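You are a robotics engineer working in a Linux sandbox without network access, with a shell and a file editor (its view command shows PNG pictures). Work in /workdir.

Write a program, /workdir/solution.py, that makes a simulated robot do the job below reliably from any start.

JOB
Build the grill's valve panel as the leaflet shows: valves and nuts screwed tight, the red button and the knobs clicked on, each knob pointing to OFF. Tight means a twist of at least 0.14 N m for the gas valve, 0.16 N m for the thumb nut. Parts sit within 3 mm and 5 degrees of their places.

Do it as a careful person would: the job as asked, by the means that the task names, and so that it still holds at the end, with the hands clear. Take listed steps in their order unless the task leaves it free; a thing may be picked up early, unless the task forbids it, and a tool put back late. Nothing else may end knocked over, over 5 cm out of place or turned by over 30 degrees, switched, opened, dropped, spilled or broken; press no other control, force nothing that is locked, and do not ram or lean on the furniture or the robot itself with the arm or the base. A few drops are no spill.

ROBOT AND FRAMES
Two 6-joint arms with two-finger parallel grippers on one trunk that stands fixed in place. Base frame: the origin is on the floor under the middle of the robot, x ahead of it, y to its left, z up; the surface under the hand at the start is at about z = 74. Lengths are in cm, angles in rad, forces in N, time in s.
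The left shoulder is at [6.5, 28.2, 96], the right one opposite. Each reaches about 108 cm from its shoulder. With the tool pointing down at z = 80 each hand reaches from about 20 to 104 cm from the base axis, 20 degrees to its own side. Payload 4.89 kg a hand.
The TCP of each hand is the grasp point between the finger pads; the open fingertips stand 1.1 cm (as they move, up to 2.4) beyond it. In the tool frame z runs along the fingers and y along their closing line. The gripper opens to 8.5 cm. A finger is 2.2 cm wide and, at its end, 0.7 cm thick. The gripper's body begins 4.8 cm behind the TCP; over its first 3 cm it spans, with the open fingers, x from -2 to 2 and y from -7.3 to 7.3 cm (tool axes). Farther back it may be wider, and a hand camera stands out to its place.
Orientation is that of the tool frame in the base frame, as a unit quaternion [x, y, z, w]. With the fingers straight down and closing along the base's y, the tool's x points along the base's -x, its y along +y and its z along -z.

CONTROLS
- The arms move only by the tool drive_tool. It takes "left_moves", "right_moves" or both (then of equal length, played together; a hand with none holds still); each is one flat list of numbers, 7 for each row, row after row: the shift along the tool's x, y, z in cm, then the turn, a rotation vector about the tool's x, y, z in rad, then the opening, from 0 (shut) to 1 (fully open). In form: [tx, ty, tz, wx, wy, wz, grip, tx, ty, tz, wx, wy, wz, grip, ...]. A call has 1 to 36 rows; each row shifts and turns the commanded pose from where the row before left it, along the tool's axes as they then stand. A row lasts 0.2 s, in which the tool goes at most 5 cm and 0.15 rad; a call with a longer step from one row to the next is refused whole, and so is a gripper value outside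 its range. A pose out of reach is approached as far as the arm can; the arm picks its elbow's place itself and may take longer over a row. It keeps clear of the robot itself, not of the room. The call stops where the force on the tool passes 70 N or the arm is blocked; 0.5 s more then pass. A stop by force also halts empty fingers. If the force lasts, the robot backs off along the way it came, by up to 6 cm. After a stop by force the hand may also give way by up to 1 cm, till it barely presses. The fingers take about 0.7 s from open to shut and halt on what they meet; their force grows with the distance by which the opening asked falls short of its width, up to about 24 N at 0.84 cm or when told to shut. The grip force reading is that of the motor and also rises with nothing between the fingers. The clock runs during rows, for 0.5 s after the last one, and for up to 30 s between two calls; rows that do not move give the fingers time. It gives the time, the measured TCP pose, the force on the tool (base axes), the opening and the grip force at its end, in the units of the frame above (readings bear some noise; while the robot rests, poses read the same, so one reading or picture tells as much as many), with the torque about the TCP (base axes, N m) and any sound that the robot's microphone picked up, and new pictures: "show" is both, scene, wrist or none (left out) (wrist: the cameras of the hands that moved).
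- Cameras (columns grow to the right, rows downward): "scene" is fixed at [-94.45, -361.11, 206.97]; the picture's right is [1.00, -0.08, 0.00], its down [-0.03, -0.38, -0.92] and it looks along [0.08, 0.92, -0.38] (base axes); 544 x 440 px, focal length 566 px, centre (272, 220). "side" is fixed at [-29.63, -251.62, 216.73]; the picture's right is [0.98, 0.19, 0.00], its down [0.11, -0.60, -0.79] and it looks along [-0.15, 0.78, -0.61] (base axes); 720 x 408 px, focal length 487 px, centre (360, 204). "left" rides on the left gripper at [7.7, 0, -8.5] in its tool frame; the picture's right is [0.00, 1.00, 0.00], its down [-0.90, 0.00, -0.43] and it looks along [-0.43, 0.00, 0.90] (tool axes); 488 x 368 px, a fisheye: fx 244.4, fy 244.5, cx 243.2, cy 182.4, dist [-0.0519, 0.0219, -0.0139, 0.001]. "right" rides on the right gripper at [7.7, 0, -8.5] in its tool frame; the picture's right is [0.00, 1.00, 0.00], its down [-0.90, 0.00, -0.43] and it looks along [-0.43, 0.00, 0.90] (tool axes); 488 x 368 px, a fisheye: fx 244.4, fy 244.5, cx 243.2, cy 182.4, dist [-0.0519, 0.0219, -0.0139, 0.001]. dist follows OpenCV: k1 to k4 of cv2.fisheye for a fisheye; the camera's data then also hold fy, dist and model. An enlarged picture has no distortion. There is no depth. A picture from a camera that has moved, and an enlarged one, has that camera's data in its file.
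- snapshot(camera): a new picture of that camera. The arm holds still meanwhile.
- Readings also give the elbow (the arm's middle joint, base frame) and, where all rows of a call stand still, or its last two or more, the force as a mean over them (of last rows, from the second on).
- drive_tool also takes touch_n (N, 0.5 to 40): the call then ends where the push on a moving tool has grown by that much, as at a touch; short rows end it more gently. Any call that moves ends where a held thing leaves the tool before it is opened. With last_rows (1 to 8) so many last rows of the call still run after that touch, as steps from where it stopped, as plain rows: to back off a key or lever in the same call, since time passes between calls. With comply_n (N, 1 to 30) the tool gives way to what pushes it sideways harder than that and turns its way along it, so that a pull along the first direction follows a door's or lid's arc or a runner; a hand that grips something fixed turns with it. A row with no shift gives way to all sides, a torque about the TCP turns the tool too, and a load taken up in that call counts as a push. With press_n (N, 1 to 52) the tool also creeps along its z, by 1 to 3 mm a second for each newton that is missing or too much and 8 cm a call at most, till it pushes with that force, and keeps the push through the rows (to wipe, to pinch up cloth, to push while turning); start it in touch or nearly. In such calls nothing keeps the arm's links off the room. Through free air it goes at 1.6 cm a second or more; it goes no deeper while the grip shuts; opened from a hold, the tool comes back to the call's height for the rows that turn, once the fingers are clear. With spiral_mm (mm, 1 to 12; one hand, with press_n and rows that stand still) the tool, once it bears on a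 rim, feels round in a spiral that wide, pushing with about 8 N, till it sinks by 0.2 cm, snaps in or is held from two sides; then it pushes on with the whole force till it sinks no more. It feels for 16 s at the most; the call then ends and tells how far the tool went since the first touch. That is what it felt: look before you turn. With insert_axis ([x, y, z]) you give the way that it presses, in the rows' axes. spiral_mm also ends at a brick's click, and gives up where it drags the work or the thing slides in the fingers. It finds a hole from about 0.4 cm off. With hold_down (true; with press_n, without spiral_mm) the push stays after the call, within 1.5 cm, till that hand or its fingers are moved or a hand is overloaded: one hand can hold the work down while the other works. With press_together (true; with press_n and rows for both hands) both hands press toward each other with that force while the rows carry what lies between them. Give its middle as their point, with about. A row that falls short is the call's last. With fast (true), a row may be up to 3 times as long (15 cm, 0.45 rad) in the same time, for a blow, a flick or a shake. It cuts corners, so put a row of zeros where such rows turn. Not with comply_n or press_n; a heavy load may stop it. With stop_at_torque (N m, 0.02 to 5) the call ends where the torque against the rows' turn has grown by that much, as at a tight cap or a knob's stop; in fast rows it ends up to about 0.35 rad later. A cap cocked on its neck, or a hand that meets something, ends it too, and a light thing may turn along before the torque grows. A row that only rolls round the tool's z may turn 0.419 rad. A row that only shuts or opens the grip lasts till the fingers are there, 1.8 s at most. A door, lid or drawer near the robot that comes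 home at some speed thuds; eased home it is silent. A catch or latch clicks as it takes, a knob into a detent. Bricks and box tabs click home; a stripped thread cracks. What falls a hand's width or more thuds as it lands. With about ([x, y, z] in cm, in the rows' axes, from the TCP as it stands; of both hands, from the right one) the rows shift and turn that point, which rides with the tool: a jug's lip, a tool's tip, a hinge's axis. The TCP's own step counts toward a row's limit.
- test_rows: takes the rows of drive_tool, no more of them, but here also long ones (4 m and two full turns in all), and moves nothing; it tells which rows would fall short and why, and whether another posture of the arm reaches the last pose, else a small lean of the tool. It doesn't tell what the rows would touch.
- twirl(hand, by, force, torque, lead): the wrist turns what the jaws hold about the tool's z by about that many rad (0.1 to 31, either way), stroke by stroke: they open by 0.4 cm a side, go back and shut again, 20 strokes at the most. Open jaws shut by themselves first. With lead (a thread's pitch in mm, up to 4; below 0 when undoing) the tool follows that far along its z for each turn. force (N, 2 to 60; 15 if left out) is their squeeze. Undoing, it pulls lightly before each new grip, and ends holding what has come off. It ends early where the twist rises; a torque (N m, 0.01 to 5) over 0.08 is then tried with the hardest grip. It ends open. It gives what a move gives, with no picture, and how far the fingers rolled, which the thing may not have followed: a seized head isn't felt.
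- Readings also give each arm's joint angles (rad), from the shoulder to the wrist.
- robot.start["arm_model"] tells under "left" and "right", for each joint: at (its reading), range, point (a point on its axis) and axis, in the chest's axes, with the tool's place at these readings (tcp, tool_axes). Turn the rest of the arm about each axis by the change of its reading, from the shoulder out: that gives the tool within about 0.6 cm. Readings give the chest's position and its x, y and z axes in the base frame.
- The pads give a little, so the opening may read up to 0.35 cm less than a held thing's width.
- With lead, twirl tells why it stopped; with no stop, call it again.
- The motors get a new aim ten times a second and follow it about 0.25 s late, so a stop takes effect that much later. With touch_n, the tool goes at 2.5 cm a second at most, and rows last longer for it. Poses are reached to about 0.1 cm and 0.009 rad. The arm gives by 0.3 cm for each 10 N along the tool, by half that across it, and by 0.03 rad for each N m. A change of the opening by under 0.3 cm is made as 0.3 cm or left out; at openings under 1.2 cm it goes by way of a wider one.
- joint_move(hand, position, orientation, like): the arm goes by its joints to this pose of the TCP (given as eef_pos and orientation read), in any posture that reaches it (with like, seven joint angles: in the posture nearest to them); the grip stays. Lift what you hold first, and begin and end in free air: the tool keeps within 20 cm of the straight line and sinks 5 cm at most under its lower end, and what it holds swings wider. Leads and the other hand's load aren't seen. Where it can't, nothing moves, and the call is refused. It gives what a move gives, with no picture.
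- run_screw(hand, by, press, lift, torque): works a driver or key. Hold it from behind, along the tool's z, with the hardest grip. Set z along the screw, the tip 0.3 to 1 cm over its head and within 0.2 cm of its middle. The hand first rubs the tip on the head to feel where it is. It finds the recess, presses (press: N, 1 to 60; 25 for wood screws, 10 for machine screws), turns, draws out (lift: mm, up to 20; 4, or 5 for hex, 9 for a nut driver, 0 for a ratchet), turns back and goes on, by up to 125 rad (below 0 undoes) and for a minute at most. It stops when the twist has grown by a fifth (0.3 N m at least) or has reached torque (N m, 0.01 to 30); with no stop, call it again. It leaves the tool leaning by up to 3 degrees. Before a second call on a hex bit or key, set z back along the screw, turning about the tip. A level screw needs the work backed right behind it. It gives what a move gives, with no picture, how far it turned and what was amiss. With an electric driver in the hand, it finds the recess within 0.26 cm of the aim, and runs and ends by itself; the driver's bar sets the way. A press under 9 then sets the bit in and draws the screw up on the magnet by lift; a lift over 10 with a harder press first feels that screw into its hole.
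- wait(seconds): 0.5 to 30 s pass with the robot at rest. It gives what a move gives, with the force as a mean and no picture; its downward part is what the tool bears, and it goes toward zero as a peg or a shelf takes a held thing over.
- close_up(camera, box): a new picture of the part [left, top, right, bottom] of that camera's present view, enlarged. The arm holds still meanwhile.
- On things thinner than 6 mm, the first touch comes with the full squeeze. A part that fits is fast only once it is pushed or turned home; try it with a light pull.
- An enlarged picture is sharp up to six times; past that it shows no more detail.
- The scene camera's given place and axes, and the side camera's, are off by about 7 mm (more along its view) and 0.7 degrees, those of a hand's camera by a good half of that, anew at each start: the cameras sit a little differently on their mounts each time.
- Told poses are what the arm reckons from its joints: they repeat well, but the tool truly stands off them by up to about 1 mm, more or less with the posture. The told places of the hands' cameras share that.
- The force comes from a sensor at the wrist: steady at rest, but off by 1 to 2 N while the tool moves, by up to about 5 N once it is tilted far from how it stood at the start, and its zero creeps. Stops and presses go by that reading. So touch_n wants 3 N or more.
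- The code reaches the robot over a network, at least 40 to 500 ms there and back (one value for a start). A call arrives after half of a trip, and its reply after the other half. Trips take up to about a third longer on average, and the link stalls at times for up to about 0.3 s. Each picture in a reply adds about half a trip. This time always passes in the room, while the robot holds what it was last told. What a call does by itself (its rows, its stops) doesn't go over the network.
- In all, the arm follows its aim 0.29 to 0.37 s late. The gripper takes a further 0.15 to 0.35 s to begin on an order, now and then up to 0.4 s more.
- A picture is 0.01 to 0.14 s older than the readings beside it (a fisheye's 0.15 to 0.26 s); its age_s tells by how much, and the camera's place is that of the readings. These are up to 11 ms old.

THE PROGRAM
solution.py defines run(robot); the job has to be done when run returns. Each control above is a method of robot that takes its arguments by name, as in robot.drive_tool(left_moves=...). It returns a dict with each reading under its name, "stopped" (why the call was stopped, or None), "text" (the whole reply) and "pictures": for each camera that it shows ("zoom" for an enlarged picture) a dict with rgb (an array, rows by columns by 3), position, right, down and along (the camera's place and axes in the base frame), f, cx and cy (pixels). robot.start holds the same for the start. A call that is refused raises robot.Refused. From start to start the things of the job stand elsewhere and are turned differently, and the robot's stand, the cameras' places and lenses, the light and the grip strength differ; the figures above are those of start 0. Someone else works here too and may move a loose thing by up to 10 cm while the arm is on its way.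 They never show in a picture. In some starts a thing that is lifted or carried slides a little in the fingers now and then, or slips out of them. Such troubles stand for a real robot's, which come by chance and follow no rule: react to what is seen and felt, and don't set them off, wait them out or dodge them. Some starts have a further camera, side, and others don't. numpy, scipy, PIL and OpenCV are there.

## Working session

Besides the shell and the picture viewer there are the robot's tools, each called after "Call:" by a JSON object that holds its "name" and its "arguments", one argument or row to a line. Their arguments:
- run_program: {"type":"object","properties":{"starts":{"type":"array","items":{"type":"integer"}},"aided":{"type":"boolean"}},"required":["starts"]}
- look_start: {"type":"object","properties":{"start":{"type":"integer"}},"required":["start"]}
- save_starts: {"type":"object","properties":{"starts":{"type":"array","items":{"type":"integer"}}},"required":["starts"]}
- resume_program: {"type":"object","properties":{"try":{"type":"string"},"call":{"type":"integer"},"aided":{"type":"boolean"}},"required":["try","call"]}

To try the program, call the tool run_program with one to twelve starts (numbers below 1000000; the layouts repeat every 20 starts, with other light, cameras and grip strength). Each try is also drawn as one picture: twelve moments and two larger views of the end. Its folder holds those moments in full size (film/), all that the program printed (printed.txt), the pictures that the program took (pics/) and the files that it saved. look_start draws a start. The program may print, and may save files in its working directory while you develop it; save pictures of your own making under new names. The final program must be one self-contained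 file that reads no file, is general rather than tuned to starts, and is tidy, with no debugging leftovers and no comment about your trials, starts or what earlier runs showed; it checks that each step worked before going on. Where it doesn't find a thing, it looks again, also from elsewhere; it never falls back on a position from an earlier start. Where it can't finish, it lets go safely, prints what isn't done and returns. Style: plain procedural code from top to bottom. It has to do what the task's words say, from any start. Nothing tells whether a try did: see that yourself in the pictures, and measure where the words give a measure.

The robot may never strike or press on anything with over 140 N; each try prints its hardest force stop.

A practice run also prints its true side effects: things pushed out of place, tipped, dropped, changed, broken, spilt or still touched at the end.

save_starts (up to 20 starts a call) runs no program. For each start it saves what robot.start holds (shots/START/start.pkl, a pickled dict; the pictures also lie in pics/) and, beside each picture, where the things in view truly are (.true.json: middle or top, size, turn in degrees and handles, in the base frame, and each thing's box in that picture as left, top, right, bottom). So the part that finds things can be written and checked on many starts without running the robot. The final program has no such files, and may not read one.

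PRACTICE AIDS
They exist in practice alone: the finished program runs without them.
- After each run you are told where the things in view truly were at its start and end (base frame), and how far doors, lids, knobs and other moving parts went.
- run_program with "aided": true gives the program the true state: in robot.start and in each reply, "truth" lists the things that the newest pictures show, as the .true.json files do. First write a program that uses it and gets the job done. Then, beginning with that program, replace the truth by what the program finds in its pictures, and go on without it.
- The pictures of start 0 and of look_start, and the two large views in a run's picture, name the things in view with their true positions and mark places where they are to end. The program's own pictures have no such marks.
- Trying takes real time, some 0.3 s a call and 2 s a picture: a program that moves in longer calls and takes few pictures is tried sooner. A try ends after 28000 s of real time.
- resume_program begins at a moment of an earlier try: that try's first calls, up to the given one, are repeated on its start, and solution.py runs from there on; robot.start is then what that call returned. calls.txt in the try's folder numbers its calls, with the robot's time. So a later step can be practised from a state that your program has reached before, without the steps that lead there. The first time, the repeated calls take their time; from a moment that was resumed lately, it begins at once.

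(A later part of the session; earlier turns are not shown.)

View /workdir/view/a.png

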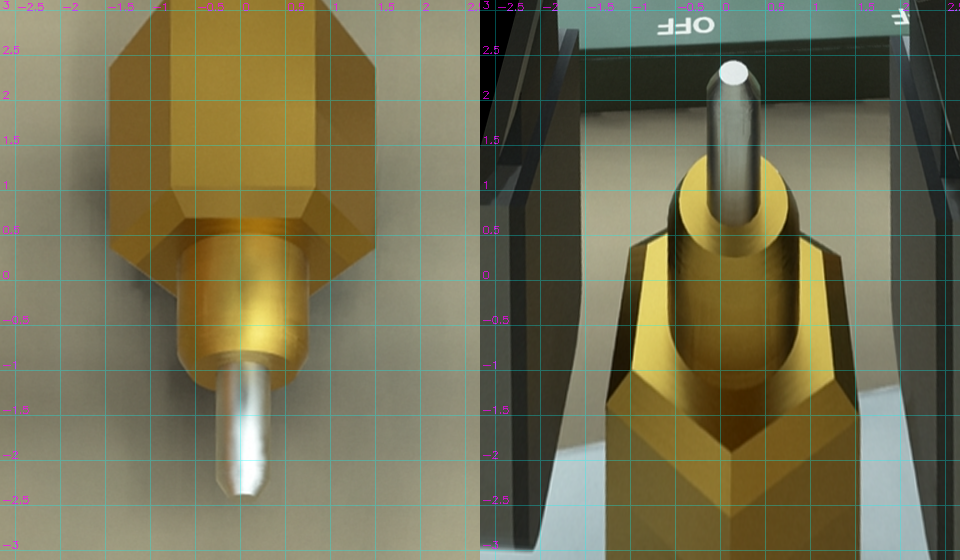

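```bash
cd /workdir && ls && ls src tools runs view && wc -l src/*.py tools/*.py && cat src/a_head.py src/b_geom.py src/c_shape.py src/d_parts.py
```

```text
pics
runs
shots
solution.py
src
start0
tools
view
runs:
002_start0
003_start0
004_start0
005_start0
006_start0
007_start0
008_start0
009_start0
010_start0

src:
a_head.py
b_geom.py
c_shape.py
d_parts.py
e_fit.py
g_arm.py

tools:
debug.py
dev.py
dims.py
explib.py
layouts.py
mk.sh
mont.py
sift_cal.py
truth.py

view:
a.png
b.png
c.png
layouts.png
truth.txt
    4 src/a_head.py
   56 src/b_geom.py
   75 src/c_shape.py
   59 src/d_parts.py
  125 src/e_fit.py
  155 src/g_arm.py
   32 tools/debug.py
   42 tools/dev.py
   38 tools/dims.py
   52 tools/explib.py
   19 tools/layouts.py
   16 tools/mont.py
   27 tools/sift_cal.py
   15 tools/truth.py
  715 total
import cv2
import numpy as np
from scipy.spatial.transform import Rotation

# ---------------------------------------------------------------------------
# Poses (4 x 4 matrices, cm)
# ---------------------------------------------------------------------------


def frame(position=(0, 0, 0), turn=(0, 0, 0)):
    """A pose from a position and a rotation vector."""
    pose = np.eye(4)
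    pose[:3, :3] = Rotation.from_rotvec(turn).as_matrix()
    pose[:3, 3] = position
    return pose


def upright(position, yaw=0.0):
    return frame(position, (0, 0, yaw))


def inverse(pose):
    return np.linalg.inv(pose)


def carry(pose, points):
    """Points of the pose's own frame, given in the frame around it."""
    return np.asarray(points, float) @ pose[:3, :3].T + pose[:3, 3]


def shifted(pose, shift):
    moved = pose.copy()
    moved[:3, 3] += shift
    return moved


def yaw_of(pose):
    return np.arctan2(pose[1, 0], pose[0, 0])


def tilt_of(pose):
    return np.arccos(np.clip(pose[2, 2], -1, 1))


def turn_of(pose):
    return Rotation.from_matrix(pose[:3, :3]).as_rotvec()


def wrap(angle):
    return (angle + np.pi) % (2 * np.pi) - np.pi


def norm(vectors):
    return np.linalg.norm(vectors, axis=-1)


def unit(vectors):
    return vectors / (norm(vectors)[..., None] + 1e-12)


# ---------------------------------------------------------------------------
# Shapes: convex solids, with points along their edges
# ---------------------------------------------------------------------------


def solid(low, high, smooth=False, trust=(1, 1, 1), spacing=0.2):
    """A convex solid between two level outlines that run counter-clockwise.

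    trust weighs the edges of its bottom, its sides and its top in a fit.
    """
    low, high = np.asarray(low, float), np.asarray(high, float)
    sides = unit(np.cross(np.roll(low, -1, 0) - low, high - low))
    up = np.array([0.0, 0.0, 1.0])
    edges = []
    for i in range(len(low)):
        k = (i + 1) % len(low)
        for start, end, face, sharp, weight in (
                (low[i], low[k], -up, True, trust[0]),
                (low[i], high[i], sides[i - 1], not smooth, trust[1]),
                (high[i], high[k], up, True, trust[2])):
            count = max(1, round(norm(end - start) / spacing))
            if weight:
                edges += [[*(start + (end - start) * (n + 0.5) / count), *unit(end - start),
                           *sides[i], *face, sharp, weight] for n in range(count)]
    normals = np.vstack([sides, up, -up])
    offsets = np.sum(normals * np.vstack([low, high[0], low[0]]), 1)
    return {"edges": np.reshape(edges, (-1, 14)), "normals": normals, "offsets": offsets,
            "corners": np.vstack([low, high])}


def outline(radius, z, x=0.0, y=0.0, corners=32):
    angles = (np.arange(corners) + 0.5) * 2 * np.pi / corners
    return np.stack([x + radius * np.cos(angles), y + radius * np.sin(angles), np.full(corners, z)], 1)


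def cylinder(radius, z0, z1, x=0.0, y=0.0, top=None, trust=(1, 1, 1)):
    return solid(outline(radius, z0, x, y), outline(top or radius, z1, x, y), True, trust)


def disc(radius, z, x=0.0, y=0.0, trust=1):
    """The rim of a hole in a top face."""
    return cylinder(radius, z - 0.001, z, x, y, trust=(0, 0, trust))


def block(x0, x1, y0, y1, z0, z1, trust=(1, 1, 1), spacing=0.4):
    low, high = ([(x0, y0, z), (x1, y0, z), (x1, y1, z), (x0, y1, z)] for z in (z0, z1))
    return solid(low, high, False, trust, spacing)


def placed(shape, pose):
    """The solids of a shape, carried to a pose."""
    moved = []
    for part in shape:
        edges = part["edges"].copy()
        edges[:, :12] = (edges[:, :12].reshape(-1, 3) @ pose[:3, :3].T).reshape(-1, 12)
        edges[:, :3] += pose[:3, 3]
        normals = part["normals"] @ pose[:3, :3].T
        moved.append({"edges": edges, "normals": normals, "corners": carry(pose, part["corners"]),
                      "offsets": part["offsets"] + normals @ pose[:3, 3]})
    return moved


def hidden(points, eye, shape):
    """Which points a solid of the shape hides from the eye."""
    covered = np.zeros(len(points), bool)
    for part in shape:
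        room = part["offsets"] - 0.012 - points @ part["normals"].T
        rate = (eye - points) @ part["normals"].T
        share = room / np.where(np.abs(rate) < 1e-9, 1e-9, rate)
        enter = np.where(rate < 0, share, 0).max(1)
        leave = np.where(rate >= 0, share, 1).min(1)
        covered |= np.maximum(enter, 0) < np.minimum(leave, 1)
    return covered


# ---------------------------------------------------------------------------
# The parts and the hand. A part's origin is the middle of its underside.
# ---------------------------------------------------------------------------

FAINT_EDGE = 0.12
TABLE = 74.0

# Along the manifold, and along the plate, whose OFF marks lie toward +y.
STUDS, IGNITER, POSTS = (-8.8, -2.4, 4.0), 9.4, (-13.6, 13.6)
# Heights above the manifold's feet.
BAR_TOP, SEAT_TOP, STUD_TOP, POST_TOP, SCREW_TOP, PIN_TOP = 3.7, 4.5, 5.8, 7.7, 8.9, 9.3

ALONG_Y = frame(turn=(-np.pi / 2, 0, 0))
MANIFOLD = [
    block(-14.5, 14.5, -1.8, 1.8, 0.7, BAR_TOP, trust=(0, 0, 0.15)),
    *[block(x - 1.4, x + 1.4, -5.2, 5.2, 0.1, 0.7, trust=(0, 0, 0.1)) for x in (-11.5, 11.5)],
    *placed([cylinder(0.5, 1.8, 4.6, trust=(0, 0.3, 0.3))], shifted(ALONG_Y, (-5.6, 0, 2.2))),
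    *[cylinder(1.15, BAR_TOP, SEAT_TOP, x) for x in STUDS],
    *[cylinder(0.48, SEAT_TOP, 5.55, x, trust=(0.3, 1, 0)) for x in STUDS],
    *[cylinder(0.4, 5.55, STUD_TOP, x, trust=(0.3, 1, 1)) for x in STUDS],
    *[cylinder(0.65, BAR_TOP, POST_TOP, x) for x in POSTS],
    *[cylinder(0.29, POST_TOP, SCREW_TOP - 0.05, x, trust=(0.3, 1, 0.3)) for x in POSTS],
    cylinder(0.7, BAR_TOP, 8.1, IGNITER, trust=(1, 1, 0)),
    cylinder(0.7, 8.1, 8.3, IGNITER, top=0.5, trust=(0, 0.5, 0.3)),
    cylinder(0.3, 8.3, 9.1, IGNITER, trust=(0.5, 1, 0)),
    cylinder(0.3, 9.1, PIN_TOP, IGNITER, top=0.16, trust=(0, 0.5, 0.5))]
PLATE = [
    block(-15.3, 15.3, -2.9, 2.9, 0, 1.7, trust=(0, 0, 1)),
    *[disc(0.825, 1.7, x) for x in (*STUDS, IGNITER)],
    *[disc(0.375, 1.7, x) for x in POSTS]]
WASHER = [cylinder(1.13, 0, 0.38), disc(0.62, 0.4, trust=0.5)]
VALVE = [
    solid(outline(1.5, 0, corners=6), outline(1.5, 2.0, corners=6), spacing=0.15),
    solid(outline(1.5, 2.0, corners=6), outline(1.27, 2.2, corners=6), trust=(0, 1, 1), spacing=0.15),
    cylinder(0.7, 2.2, 3.2, trust=(0.5, 1, 0)),
    cylinder(0.7, 3.2, 3.4, top=0.55, trust=(0, 1, 0.5)),
    cylinder(0.25, 3.4, 4.6, trust=(0.3, 1, 0)),
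    cylinder(0.25, 4.6, 4.8, top=0.13, trust=(0, 1, 0.3))]
NUT = [cylinder(0.75, 0, 0.4, trust=(0.5, 0.5, 0)), cylinder(1.19, 0.4, 1.37), disc(0.33, 1.38)]
KNOB = [
    cylinder(1.7, 0, 0.4),
    cylinder(1.47, 0.4, 2.25, trust=(0.3, 0.5, 1)),
    block(-0.165, 0.165, 0.1, 1.3, 2.39, 2.4, trust=(0, 0, 1), spacing=0.08)]
BUTTON = [cylinder(0.93, 0, 1.55)]


def finger_tip(width):
    """How far the fingertips stand beyond the TCP at this opening."""
    return np.interp(width, (1.8, 3.0, 4.2, 5.8, 6.8, 8.5), (2.44, 2.39, 2.23, 1.96, 1.71, 1.1))


def finger_shape(width):
    """What hides things from the hand's camera, with a margin, in the tool frame."""
    tip, side, unseen = finger_tip(width), width / 2, (0, 0, 0)
    finger = [block(-1.2, 1.2, side - 0.08, side + 1.0, tip - 4, tip + 0.08, unseen),
              block(-1.6, 1.6, side + 0.3, side + 2.5, tip - 6, tip - 1.8, unseen)]
    return [*finger, *placed(finger, upright((0, 0, 0), np.pi)), block(-2.1, 2.1, -7.3, 7.3, -9, tip - 4.2, unseen)]
```

```bash
cd /workdir && cat src/e_fit.py src/g_arm.py
```

```text
# ---------------------------------------------------------------------------
# Pictures, and fitting a shape's edges to them
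# ---------------------------------------------------------------------------


def as_view(picture, tool, width, mount):
    """A picture with what is needed to measure in it; mount is the camera's offset on the hand."""
    told = np.eye(4)
    axes = np.stack([picture["right"], picture["down"], picture["along"]], 1)
    told[:3, :3] = Rotation.from_matrix(axes).as_matrix()
    told[:3, 3] = picture["position"]
    view = {key: picture.get(key) for key in ("rgb", "f", "fy", "cx", "cy", "dist")}
    view.update(told=told, mount=mount, tool=tool, fingers=placed(finger_shape(width), tool),
                tone=cv2.GaussianBlur(np.sqrt(picture["rgb"].astype(np.float32) + 8), (0, 0), 0.9))
    return view


def camera_of(view):
    return view["told"] @ frame(view["mount"][:3], view["mount"][3:])


def project(view, points, camera=None):
    """The pixels of points in the base frame."""
    local = carry(inverse(camera_of(view) if camera is None else camera), points)
    if view["dist"] is None:
        flat = local[..., :2] / np.maximum(local[..., 2:], 1e-3)
    else:
        angle = np.minimum(np.arctan2(norm(local[..., :2]), local[..., 2]), 1.4)
        bend = np.polyval([*view["dist"][::-1], 1], angle ** 2)
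        flat = unit(local[..., :2]) * (angle * bend)[..., None]
    return flat * (view["f"], view["fy"] or view["f"]) + (view["cx"] - 0.5, view["cy"] - 0.5)


def in_picture(view, pixels, margin=3):
    height, width = view["rgb"].shape[:2]
    inside = np.all((pixels > margin) & (pixels < (width - 1 - margin, height - 1 - margin)), -1)
    if view["dist"] is not None:
        inside &= norm(pixels - (view["cx"], view["cy"])) < 0.96 * view["f"]
    return inside


def sample(image, pixels):
    """The image's values at an array of pixels with two or more axes."""
    grid = pixels.reshape(pixels.shape[0], -1, 2).astype(np.float32)
    values = cv2.remap(image, grid[..., 0], grid[..., 1], cv2.INTER_LINEAR, borderMode=cv2.BORDER_REPLICATE)
    return values.reshape(pixels.shape[:-1] + image.shape[2:])


def visible_edges(view, shape, pose, cover=()):
    """Edge points of the shape that the view can show: place, pixel, normal, trust, pixels per cm."""
    edges = np.vstack([part["edges"] for part in shape])
    eye = camera_of(view)[:3, 3]
    own_eye = carry(inverse(pose), eye)
    facing = [np.sum((own_eye - edges[:, :3]) * edges[:, k:k + 3], 1) > 0 for k in (6, 9)]
    edges = edges[np.where(edges[:, 12] > 0, facing[0] | facing[1], facing[0] ^ facing[1])]
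    edges = edges[in_picture(view, project(view, carry(pose, edges[:, :3])))]
    edges = edges[~hidden(edges[:, :3], own_eye, shape)]
    edges = edges[~hidden(carry(pose, edges[:, :3]), eye, [*view["fingers"], *cover])]
    points = carry(pose, edges[:, :3])
    pixels = project(view, points)
    along = (project(view, carry(pose, edges[:, :3] + 0.01 * edges[:, 3:6])) - pixels) / 0.01
    across = unit(np.cross(edges[:, 3:6] @ pose[:3, :3].T, points - eye))
    normals = unit(along[:, ::-1] * (1, -1))
    scale = np.abs(np.sum((project(view, points + 0.01 * across) - pixels) * normals, 1)) / 0.01
    return edges[:, :3], pixels, normals, edges[:, 13] * np.minimum(1, 1.5 * norm(along) / scale), scale


def edge_offsets(view, pixels, normals, spread):
    """How far along each normal the picture has an edge, within about spread pixels, and how surely."""
    reach = int(np.ceil(2.5 * spread.max())) + 2
    steps = np.arange(-reach, reach + 1)
    lines = pixels[:, None] + steps[:, None] * normals[:, None]
    aside = 1.2 * (normals[:, ::-1] * (1, -1))[:, None]
    profile = sum(sample(view["tone"], lines + k * aside) for k in (-1, 0, 1)) / 3
    slope = norm(profile[:, 2:] - profile[:, :-2]) / 2
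    before, here, after = slope[:, :-2], slope[:, 1:-1], slope[:, 2:]
    offsets = steps[2:-2] + np.clip(0.5 * (before - after) / (before - 2 * here + after - 1e-9), -0.5, 0.5)
    strength = np.where((here >= before) & (here > after), here ** 2 / (here ** 2 + FAINT_EDGE ** 2), 0)
    weights = strength * np.sqrt(here) * np.exp(-0.5 * (offsets / spread[:, None]) ** 2)
    total = weights.sum(1)
    return (weights * offsets).sum(1) / (total + 1e-9), total / (total + 0.15)


def nudged(pose, change):
    """The pose shifted, and turned about its own origin, along the base axes."""
    moved = shifted(pose, change[:3])
    moved[:3, :3] = frame(turn=change[3:6])[:3, :3] @ pose[:3, :3]
    return moved


def fit(views, shape, pose, freedom, slack=0.3, cover=(), mount_freedom=None):
    """Move the shape till its edges lie on those of the views; gives the pose and the share that match.

    freedom is how far each of the six shifts and turns may be expected to go, slack how far
    (cm) the edges may be off at first. With mount_freedom, the camera's mount is fitted too.
    """
    freedom = np.concatenate([freedom, np.zeros(6) if mount_freedom is None else mount_freedom])
    free = np.flatnonzero(freedom)
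    mount = views[0]["mount"]
    first_pose, first_mount, change = pose, mount.copy(), np.zeros(12)
    match = 0.0
    for width in [*np.geomspace(slack, 0.02, 3 + int(3 * np.log(slack / 0.02))), 0.02, 0.02]:
        system, target = np.diag(freedom[free] ** -2.0), -change[free] / freedom[free] ** 2
        found, sought = 0.0, 1e-9
        for view in views:
            points, pixels, normals, trust, scale = visible_edges(view, shape, pose, cover)
            if len(points) < 4:
                continue
            spread = np.maximum(width * scale, 0.9)
            offsets, sure = edge_offsets(view, pixels, normals, spread)
            rates = []
            for step in 1e-4 * np.eye(12)[free]:
                camera = camera_of(view) @ frame(step[6:9], step[9:])
                moved = project(view, carry(nudged(pose, step), points), camera)
                rates.append(np.sum((moved - pixels) * normals, 1) / 1e-4)
            rates = np.reshape(rates, (len(free), len(points)))
            weighted = rates * trust * sure / (2 * spread) ** 2
            system, target = system + weighted @ rates.T, target + weighted @ offsets
            found, sought = found + trust @ sure, sought + trust.sum()
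        change[free] += np.linalg.solve(system, target)
        pose, match = nudged(first_pose, change), found / max(sought, 12)
        mount[:] = first_mount + change[6:]
    return pose, match


# ---------------------------------------------------------------------------
# Moving the arms
# ---------------------------------------------------------------------------

DOWN = np.diag([-1.0, 1.0, -1.0, 1.0])
FULL_WIDTH = 8.5


def pointing_down(position, yaw=0.0):
    """The tool's pose with the fingers down; at yaw 0 the camera is on the robot's side."""
    return upright(position, yaw) @ DOWN


def note(arm, reply):
    """Keep the arm's readings from a reply."""
    side = arm["side"]
    arm["tool"] = frame(reply[side + "_eef_pos"], Rotation.from_quat(reply[side + "_orientation"]).as_rotvec())
    arm["joints"] = np.array(reply[side + "_joint angles"])
    arm["width"] = reply[side + "_grip_width"]
    arm["force"] = np.array(reply[side + "_force"])
    arm["torque"] = np.array(reply[side + "_torque"])
    return reply


def new_arm(robot, side):
    arm = {"robot": robot, "side": side, "model": robot.start["arm_model"][side],
           "chest": np.array(robot.start["chest position"]), "mount": np.zeros(6), "opening": FULL_WIDTH}
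    note(arm, robot.start)
    arm["aim"] = arm["tool"]
    return arm


def linkage(arm, joints):
    """The tool's pose, and a point and the axis of each joint, at these joint angles."""
    model, carried, points, axes = arm["model"], frame(arm["chest"]), [], []
    for point, axis, turn in zip(np.array(model["point"]), np.array(model["axis"]), joints - model["at"]):
        points.append(carry(carried, point))
        axes.append(carried[:3, :3] @ axis)
        step = np.eye(4)
        step[:3, :3] = cv2.Rodrigues(axis * turn)[0]
        step[:3, 3] = point - step[:3, :3] @ point
        carried = carried @ step
    tool = frame(model["tcp"])
    tool[:3, :3] = np.transpose(model["tool_axes"])
    return carried @ tool, np.array(points), np.array(axes)


def joints_for(arm, goal):
    """Joint angles for a tool pose, in the posture that the arm began in; None if out of range."""
    joints = np.array(arm["model"]["at"])
    tool, points, axes = linkage(arm, joints)
    bearings = [np.arctan2(*(pose[1::-1, 3] - points[0, 1::-1])) for pose in (tool, goal)]
    joints[0] += axes[0, 2] * (bearings[1] - bearings[0])
    joints[6] += turn_of(inverse(linkage(arm, joints)[0]) @ goal)[2] * np.sign(axes[6] @ tool[:3, 2])
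    for _ in range(25):
        tool, points, axes = linkage(arm, joints)
        miss = np.concatenate([(goal - tool)[:3, 3] / 40, turn_of(goal @ inverse(tool))])
        if norm(miss) < 1e-4:
            joints[6] = wrap(joints[6])
            low, high = np.transpose(arm["model"]["range"])
            spare = np.array([0.1, 0.1, -1, 0.25, 0.1, 0.1, 0.08])
            return joints if np.all((joints > low + spare) & (joints < high - spare)) else None
        rates = np.vstack([np.cross(axes, tool[:3, 3] - points).T / 40, axes.T])
        step = np.linalg.solve(rates.T @ rates + 1e-4 * np.eye(7), rates.T @ miss)
        joints += step * min(1, 0.5 / np.abs(step).max())
    return None


def drive(arm, poses, **options):
    """Play a list of tool poses as rows, at the arm's present opening; gives the last reply."""
    for first in range(0, len(poses), 36):
        rows, last = [], arm["aim"]
        for pose in poses[first:first + 36]:
            step = inverse(last) @ pose
            rows += [*step[:3, 3], *turn_of(step), arm["opening"] / FULL_WIDTH]
            last = pose
        reply = note(arm, arm["robot"].drive_tool(**{arm["side"] + "_moves": [float(x) for x in rows]}, **options))
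        lag = np.concatenate([(arm["tool"] - last)[:3, 3], turn_of(arm["tool"] @ inverse(last))])
        if reply["stopped"] or "press_n" in options or norm(lag[:3]) > 0.2 or norm(lag[3:]) > 0.012:
            arm["aim"] = arm["tool"]
        else:
            arm["aim"] = nudged(last, 0.25 * lag)
        if reply["stopped"]:
            break
    return reply


def line(arm, start, goal, pace):
    """Poses along a straight line, pace cm apart at most; the wrist turns the way that its joints allow."""
    ends = [joints_for(arm, pose) for pose in (start, goal)]
    turn = turn_of(goal @ inverse(start))
    by_joints = norm(turn) > 0.3 and ends[0] is not None and ends[1] is not None
    sweep = np.sum(np.abs(ends[1] - ends[0])[[0, 5, 6]]) + norm(turn) if by_joints else norm(turn)
    fine = []
    for share in np.linspace(0, 1, 4 + int(norm((goal - start)[:3, 3]) / pace * 4 + sweep / 0.03))[1:-1]:
        if by_joints:
            pose = linkage(arm, ends[0] + share * (ends[1] - ends[0]))[0]
        else:
            pose = frame(turn=share * turn) @ start
        pose[:3, 3] = (start + share * (goal - start))[:3, 3]
        fine.append(pose)
    fine, poses = [*fine, goal], [start]
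    for pose, following in zip(fine, fine[1:]):
        step = inverse(poses[-1]) @ following
        if norm(step[:3, 3]) > pace or norm(turn_of(step)) > 0.14:
            poses.append(pose)
    return [*poses[1:], goal]


def move(arm, *goals, pace=4.0, rest=1, **options):
    """Go through the goals in straight lines and rest some rows at the last."""
    poses = [arm["aim"]]
    for goal in goals:
        poses += line(arm, poses[-1], goal, pace)
    return drive(arm, poses[1:] + poses[-1:] * rest, **options)


def set_fingers(arm, width):
    arm["opening"] = min(width, FULL_WIDTH)
    return drive(arm, [arm["aim"]] * 3)


def settle(arm, goal):
    """Trim the tool's place till it reads within a few tenths of a millimetre of the goal."""
    for _ in range(4):
        miss = np.concatenate([(goal - arm["tool"])[:3, 3], turn_of(goal @ inverse(arm["tool"]))])
        if norm(miss[:2]) < 0.035 and abs(miss[2]) < 0.08 and norm(miss[3:]) < 0.005:
            return
        drive(arm, [nudged(arm["aim"], 0.8 * miss)])


def snapshot(arm):
    picture = arm["robot"].snapshot(camera=arm["side"])["pictures"][arm["side"]]
    arm["lens"] = as_view(picture, arm["tool"], arm["width"], arm["mount"])
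    arm["camera"] = inverse(arm["tool"]) @ arm["lens"]["told"]
    return arm["lens"]


def close_up(arm, points, margin=0.8):
    """An enlarged picture that holds the points, with a margin in cm."""
    lens, camera = arm["lens"], arm["tool"] @ arm["camera"] @ frame(arm["mount"][:3], arm["mount"][3:])
    pixels = project(lens, points, camera)
    middle = (pixels.min(0) + pixels.max(0)) / 2
    half = max(40, np.ptp(pixels, axis=0).max() / 2 + margin * lens["f"] / norm(points - camera[:3, 3]).min())
    size = np.array(lens["rgb"].shape[1::-1])
    middle = np.clip(middle, 20, size - 20)
    box = np.concatenate([np.maximum(middle - half, 0), np.minimum(middle + half, size)])
    picture = arm["robot"].close_up(camera=arm["side"], box=[int(x) for x in box])["pictures"]["zoom"]
    return as_view(picture, arm["tool"], arm["width"], arm["mount"])


def corners_of(shape, pose):
    return carry(pose, np.vstack([part["corners"] for part in shape]))
```

```bash
cd /workdir && cat tools/mk.sh tools/debug.py tools/dev.py tools/dims.py tools/mont.py tools/truth.py; cat /tmp/valve.py; nproc; free -g
```

```text
#!/bin/bash
cat /workdir/src/*.py /workdir/tools/debug.py - > /workdir/solution.py

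# ---- development only ----
import pickle
np.set_printoptions(precision=3,suppress=True,linewidth=170)
DBG={'n':0}
def keep(view,name):
    DBG['n']+=1
    d={k:(v.copy() if k=='mount' else v) for k,v in view.items() if k not in('tone',)}
    pickle.dump(d,open('%s.pkl'%name,'wb')); cv2.imwrite('%s.png'%name,view['rgb'][...,::-1]); return view
def ps(T): return '%s yaw %.2f tilt %.2f'%(T[:3,3],np.degrees(yaw_of(T)),np.degrees(tilt_of(T)))
def say(tag,arm,r):
    s=arm['side']
    extra=[l for l in r['text'].split('\n') if not l.startswith(('t:','left_','right_','chest','left joints','right joints','truth'))]
    print(tag,'t',r['t'],ps(arm['tool']@DOWN),'F',arm['force'],'T',arm['torque'],'w',arm['width'],'gf',r[s+'_grip_force'],extra)
def side_view(robot,name,X,size=25):
    p=robot.start['pictures']['side']; c=np.array(X)-p['position']; d=c@p['along']
    u=p['cx']+p['f']*(c@p['right'])/d; v=p['cy']+p['f']*(c@p['down'])/d; s=p['f']*size/2/d
    r=robot.close_up(camera='side',box=[int(u-s),int(v-s),int(u+s),int(v+s)]); cv2.imwrite(name+'.png',r['pictures']['zoom']['rgb'][::-1,::-1,::-1])
MODEL0={'left': {'at': [-0.03578, 0.06405, 0.0, 1.77203, 1.83504, 1.57097, -0.03508], 'range': [[-2.96706, 2.96706], [-1.65806, 1.95477], [0.0, 0.0], [0.03491, 2.86234], [-1.15192, 4.76475], [-2.96706, 2.96706], [-3.05433, 3.05433]], 'point': [[6.0, 42.0, 0.0], [6.49, 28.21, 0.0], [6.49, 28.21, 0.0], [8.74, 41.4, 42.41], [46.55, 42.75, 32.14], [47.0, 30.06, 32.14], [56.98, 30.42, 22.13]], 'axis': [[0.0, 0.0, -1.0], [-0.0357, 0.9994, 0.0], [0.0, 0.0, 0.0], [-0.0357, 0.9994, 0.0], [0.0357, -0.9994, 0.0], [0.9994, 0.0357, -0.001], [0.0011, -0.0001, 1.0]], 'slides': [False, False, False, False, False, False, False], 'tcp': [56.97, 30.42, 7.92], 'tool_axes': [[-1.0, -0.0007, 0.0011], [-0.0007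, 1.0, 0.0001], [-0.0011, 0.0001, -1.0]]}, 'right': {'at': [0.07103, 0.21956, 0.0, 1.64253, 1.86209, 1.57167, 0.07191], 'range': [[-2.96706, 2.96706], [-1.65806, 1.95477], [0.0, 0.0], [0.03491, 2.86234], [-1.15192, 4.76475], [-2.96706, 2.96706], [-3.05433, 3.05433]], 'point': [[6.0, -42.0, 0.0], [5.02, -28.23, 0.0], [5.02, -28.23, 0.0], [15.18, -40.65, 41.48], [52.64, -37.98, 30.22], [51.74, -25.31, 30.22], [61.71, -24.61, 20.22]], 'axis': [[0.0, 0.0, 1.0], [-0.0709, 0.9975, 0.0], [0.0, 0.0, 0.0], [-0.0709, 0.9975, 0.0], [0.0709, -0.9975, 0.0], [-0.9975, -0.0709, -0.0001], [0.0001, -0.0008, -1.0]], 'slides': [False, False, False, False, False, False, False], 'tcp': [61.72, -24.62, 6.02], 'tool_axes': [[-1.0, 0.0008, -0.0001], [0.0008, 1.0, -0.0008], [0.0001, -0.0008, -1.0]]}}
SIDE0={'position': [-29.63, -251.62, 216.73], 'right': [0.9826, 0.1856, 0.0], 'down': [0.1135, -0.6007, -0.7914], 'along': [-0.1469, 0.7776, -0.6113], 'f': 487.2, 'cx': 360.0, 'cy': 204.0, 'age_s': 0.02}
def resumed(robot,ml=None,mr=None):
    print(list(robot.start.keys())[-6:])
    robot.start.setdefault('arm_model',MODEL0)
    if 'left_eef_pos' not in robot.start: robot.start.update({k:v for k,v in robot.wait(seconds=0.5).items()})
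    robot.start.setdefault('pictures',{}); robot.start['pictures'].setdefault('side',{k:np.array(v) for k,v in SIDE0.items()})
    L,R=new_arm(robot,'left'),new_arm(robot,'right')
    L['mount'][:]=ml if ml is not None else [-0.25293,-0.1124,-0.1421,0.00883,-0.00328,0.0001]
    R['mount'][:]=mr if mr is not None else [0.049,-0.107,-0.518,*np.radians([0.503,-0.075,-0.151])]
    for a in (L,R): a['opening']=min(8.5,a['width']); snapshot(a)
    return L,R
_print=print
def print(*a,**k): _print(*a,**k,flush=True)
import sys,pickle,glob,time; sys.path.insert(0,'/workdir/tools')
src=''.join(open(f).read() for f in sorted(glob.glob('/workdir/src/*.py')))
exec(compile(src,'solution','exec'))
np.set_printoptions(precision=3,suppress=True,linewidth=150)
def load(f,mount):
    p=pickle.load(open(f,'rb'))
    T=np.eye(4)
    if 'tool' in p: T[:3,3],T[:3,:3]=p['tool']
    v=as_view(p,T,p.get('width',8.5),mount); v['name']=f; return v
def draw(view,items,scale=1,cover=()):
    im=cv2.resize(view['rgb'],None,fx=scale,fy=scale,interpolation=cv2.INTER_CUBIC)[...,::-1].copy()
    for shape,pose in items:
        pts,px,n,tr,sc=visible_edges(view,shape,pose,cover)
        if len(px)==0: continue
        off,sure=edge_offsets(view,px,n,np.maximum(0.02*sc,0.9))
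        for p,s in zip(px,sure):
            cv2.circle(im,tuple(np.round(((p+0.5)*scale-0.5)*16).astype(int)),12,(0,255,0) if s>0.4 else (255,0,255),-1,cv2.LINE_AA,4)
    return im[::-1,::-1].copy()
def sheet(ims,out='/workdir/view/a.png',cols=3,size=None):
    if size: ims=[cv2.resize(i,None,fx=size/max(i.shape[:2]),fy=size/max(i.shape[:2]),interpolation=cv2.INTER_AREA) for i in ims]
    H=max(i.shape[0] for i in ims); W=max(i.shape[1] for i in ims)
    L=[np.pad(i,((0,H-i.shape[0]),(0,W-i.shape[1]),(0,0))) for i in ims]
    while len(L)%cols: L.append(L[0]*0)
    cv2.imwrite(out,np.vstack([np.hstack(L[i:i+cols]) for i in range(0,len(L),cols)]))
def rect(view,O,A,B,na,nb,res,gridon=True):
    """a to the right, b up; grid labelled in cm from O"""
    a,b=np.meshgrid((np.arange(na)-na//2)/res,-(np.arange(nb)-nb//2)/res)
    uv=project(view,np.array(O)+a[...,None]*A+b[...,None]*B).astype(np.float32)
    im=cv2.remap(view['rgb'],uv[...,0],uv[...,1],cv2.INTER_CUBIC)[...,::-1].copy()
    if not gridon: return im
    o=im.copy()
    for k in np.arange(-40,41,0.5 if res>70 else 1):
        x=int(round(na//2+k*res)); y=int(round(nb//2-k*res))
        if 0<=x<na: cv2.line(o,(x,0),(x,nb),(255,255,0)); cv2.putText(im,'%g'%k,(x+2,10),0,0.35,(255,0,255))
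        if 0<=y<nb: cv2.line(o,(0,y),(na,y),(255,255,0)); cv2.putText(im,'%g'%k,(2,y-2),0,0.35,(255,0,255))
    return cv2.addWeighted(im,0.7,o,0.3,0)
def pose_str(T): return '%s yaw %.2f tilt %.2f'%(T[:3,3],np.degrees(yaw_of(T)),np.degrees(tilt_of(T)))
def lv(f,mount=None):
    v=pickle.load(open(f,'rb')); v['name']=f
    v['tone']=cv2.GaussianBlur(np.sqrt(v["rgb"].astype(np.float32) + 8), (0, 0), 0.9)
    if mount is not None: v['mount']=mount
    return v
exec(open('/workdir/tools/dev.py').read())
def fit_dims(build,dims,cases,free=None,mounts=(),slack=0.15,sig=0.15):
    """cases: list of dict(views,pose,freedom,cover). Joint Gauss-Newton over dims, poses and mounts."""
    names=free or list(dims); d0=dict(dims); dims=dict(dims)
    n=len(names)+6*len(cases)+6*len(mounts)
    prior=np.concatenate([np.full(len(names),sig)]+[np.maximum(c['freedom'],1e-6) for c in cases]+[[.4,.4,.4,.01,.01,.01]]*len(mounts))
    x=np.zeros(n); P0=[c['pose'] for c in cases]; m0=[m.copy() for m in mounts]
    for width in [*np.geomspace(slack,0.015,8),0.015,0.015,0.015]:
        shape=build(dims); E0=np.vstack([p['edges'] for p in shape])
        D=[]
        for k in names:
            E1=np.vstack([p['edges'] for p in build({**dims,k:dims[k]+1e-5})])
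            D.append((E1[:,:3]-E0[:,:3])/1e-5 if E1.shape==E0.shape else 0*E0[:,:3])
        idx={tuple(p):i for i,p in enumerate(E0[:,:3])}
        A=np.diag(prior**-2.); b=-x/prior**2
        for ci,c in enumerate(cases):
            c['q']=[]
            for v in c['views']:
                pts,px,nn,tr,sc=visible_edges(v,shape,c['pose'],c.get('cover',()))
                if len(pts)<4: continue
                sp=np.maximum(width*sc,0.9); off,sure=edge_offsets(v,px,nn,sp); ii=[idx[tuple(p)] for p in pts]
                J=np.zeros((n,len(pts)))
                for k in range(len(names)): J[k]=np.sum((project(v,carry(c['pose'],pts+1e-4*D[k][ii]))-px)*nn,1)/1e-4
                for k in range(6):
                    e=np.eye(6)[k]*1e-4
                    J[len(names)+6*ci+k]=np.sum((project(v,carry(nudged(c['pose'],e),pts))-px)*nn,1)/1e-4
                    for mi,m in enumerate(mounts):
                        if v['mount'] is m: J[len(names)+6*len(cases)+6*mi+k]=np.sum((project(v,carry(c['pose'],pts),camera_of(v)@frame(e[:3],e[3:]))-px)*nn,1)/1e-4
                W=J*tr*sure/(2*sp)**2; A+=W@J.T; b+=W@off; c['q'].append(round(float(tr@sure/tr.sum()),2))
        x+=np.linalg.solve(A,b)
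        for i,k in enumerate(names): dims[k]=d0[k]+x[i]
        for ci,c in enumerate(cases): c['pose']=nudged(P0[ci],x[len(names)+6*ci:][:6])
        for mi,m in enumerate(mounts): m[:]=m0[mi]+x[len(names)+6*len(cases)+6*mi:][:6]
    sd=np.sqrt(np.diag(np.linalg.inv(A)))
    print(' '.join('%s=%.3f(%.3f)'%(k,dims[k],sd[i]) for i,k in enumerate(names)))
    for c in cases: print('  ',pose_str(c['pose']),c['q'])
    for m in mounts: print('  mount',np.round(m,5).tolist())
    return dims
import sys,cv2,numpy as np,glob
def mont(files,out,cols=3,flip=True,size=488):
    L=[]
    for f in files:
        im=cv2.imread(f)
        if flip: im=im[::-1,::-1]
        s=size/max(im.shape[:2]); im=cv2.resize(im,None,fx=s,fy=s,interpolation=cv2.INTER_AREA if s<1 else cv2.INTER_CUBIC)
        t=np.zeros((size,size,3),np.uint8); t[:im.shape[0],:im.shape[1]]=im[:size,:size]
        cv2.putText(t,'/'.join(f.split('/')[-2:])[:-4],(3,14),0,0.45,(255,0,255),1)
        L.append(t)
    while len(L)%cols: L.append(L[0]*0)
    cv2.imwrite(out,np.vstack([np.hstack(L[i:i+cols]) for i in range(0,len(L),cols)]))
if __name__=='__main__':
    import argparse
    a=argparse.ArgumentParser(); a.add_argument('files',nargs='+'); a.add_argument('-c',type=int,default=3); a.add_argument('-s',type=int,default=488); a.add_argument('-n',action='store_true'); a.add_argument('-o',default='/workdir/view/a.png')
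    a=a.parse_args(); mont(a.files,a.o,a.c,not a.n,a.s)
import json, glob, pickle, numpy as np
def truth(i):
    best=[]
    for c in ['scene','side','left','right']:
        try: t=json.load(open(f'/workdir/shots/{i}/pics/000_{c}.true.json'))['things']
        except Exception: continue
        for x in t:
            if not any(x['name']==b['name'] and x['centre']==b['centre'] for b in best): best.append(x)
    return best
if __name__=='__main__':
    for i in range(20):
        s=pickle.load(open(f'/workdir/shots/{i}/start.pkl','rb'))
        print('==',i,s['left_eef_pos'],s['right_eef_pos'],s['left_orientation'],s['chest position'],list(s['pictures']), s['pictures']['left']['rgb'].shape, s['pictures']['left']['f'])
        for x in sorted(truth(i),key=lambda x:x['name']):
            print('   ',x['name'],x['centre'],x['size'],x['yaw'],x['tilt'],x['foot_top_z'], {k:v for k,v in x.items() if k not in('name','centre','size','yaw','tilt','foot_top_z','box')} or '')
def lying(c,yaw):
    a=-np.array([np.cos(yaw),np.sin(yaw),0]); T=np.eye(4)
    T[:3,:3]=np.stack([[0,0,1],np.cross(a,[0,0,1]),a],1); T[:3,3]=np.array([c[0],c[1],TABLE+1.3])-2.4*a
    return T
def valve(robot,L,M,n,c,yaw,uy):
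    V=lying(c,np.radians(yaw))
    L['opening']=5
    mid=carry(V,[0,0,2.4])
    move(L,shifted(L['aim'],[0,0,max(0,92-L['aim'][2,3])]),pointing_down(mid+[0,0,14]),pointing_down(mid+[0,0,8]),rest=2)
    v=keep(close_up(L,corners_of(VALVE,V)),'v%d_a'%n)
    V,q=fit([v],VALVE,V,[1,1,.05,0,0,.1],0.3); print('valve',V[:3,3],V[:3,2],q)
    th=np.radians(32)
    G=np.eye(4); z=np.array([-np.cos(th),0,-np.sin(th)]); x=np.array([-np.sin(th),0,np.cos(th)])
    G[:3,:3]=np.stack([x,np.cross(z,x),z],1); G[:3,3]=np.array([0,0,1.55])-z*(2.39-0.5)
    T=V@G; print(joints_for(L,T))
    move(L,shifted(T,[0,0,8]),rest=2)
    keep(close_up(L,corners_of(VALVE,V)),'v%d_b'%n)
    say('down',L,move(L,shifted(T,[0,0,2]),T,pace=1,touch_n=6))
    say('shut',L,set_fingers(L,0))
    H=inverse(L['tool'])@V
    side_view(robot,'v%d_s1'%n,mid+[0,0,6],40)
    say('lift',L,move(L,shifted(L['aim'],[0,0,10]),pace=2))
    U=upright([*mid[:2],TABLE],np.radians(uy))
    T=U@inverse(H); print(joints_for(L,T))
    say('turn',L,move(L,shifted(T,[0,0,12]),shifted(T,[0,0,2]),rest=2))
    v=keep(close_up(L,corners_of(VALVE,L['tool']@H)),'v%d_c'%n)
    V2,q=fit([v],VALVE,L['tool']@H,[.3,.3,.3,.1,.1,.1],0.2); print('held',ps(inverse(L['tool']@H)@V2),q)
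    H=inverse(L['tool'])@V2; T=U@inverse(H)
    say('set',L,move(L,shifted(T,[0,0,0.6]),shifted(T,[0,0,-0.3]),pace=0.2,touch_n=3)); print(T[:3,3])
    side_view(robot,'v%d_s2'%n,mid+[-8,0,6],50)
    U=L['tool']@H
    set_fingers(L,4.6)
    move(L,shifted(L['aim'],[0,0,8]),pointing_down(U[:3,3]+[0,0,11],(yaw_of(U)+np.pi/6+np.pi/6)%(np.pi/3)-np.pi/6),rest=2)
    v=keep(close_up(L,corners_of(VALVE,U)),'v%d_d'%n)
    U,q=fit([v],VALVE,upright([*U[:2,3],TABLE],yaw_of(U)),[.5,.5,.05,0,0,.1],0.3); print('stands',ps(U),q)
    T=pointing_down(U[:3,3]+[0,0,0.5+2.41],(yaw_of(U)+np.pi/6+np.pi/6)%(np.pi/3)-np.pi/6)
    say('down',L,move(L,T,pace=1))
    say('shut',L,set_fingers(L,0))
    H=inverse(L['tool'])@U
    S=M@frame([STUDS[n],0,STUD_TOP]); yaw=yaw_of(M)-np.pi/2
    move(L,shifted(L['aim'],[0,0,13]),pointing_down(S[:3,3]+[0,0,10],yaw),pointing_down(S[:3,3]+[0,0,2.9+2.2],yaw),rest=2)
    v=keep(close_up(L,np.vstack([corners_of(VALVE,L['tool']@H),S[:3,3]-[0,0,2]])),'v%d_e'%n)
    V2,q=fit([v],VALVE,L['tool']@H,[.3,.3,.1,.1,.1,.1],0.2); print('held',ps(inverse(L['tool']@H)@V2),q)
    M2,q=fit([v],MANIFOLD,M,[.3,.3,.05,0,0,0.002],0.2,cover=placed(VALVE,V2)+placed(WASHER,M@frame([STUDS[n],0,SEAT_TOP]))); print('man',ps(M2),q)
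    S=M2@frame([STUDS[n],0,STUD_TOP])
    G=shifted(L['tool'],S[:3,3]-V2[:3,3]); print('goal',G[:3,3])
    move(L,shifted(G,[0,0,.3])); settle(L,shifted(G,[0,0,.3]))
    say('place',L,move(L,shifted(G,[0,0,-1]),pace=0.12,touch_n=4))
    keep(close_up(L,corners_of(VALVE,S)),'v%d_f'%n)
2
               total        used        free      shared  buff/cache   available
Mem:               3           0           3           0           0           3
Swap:              0           0           0
```

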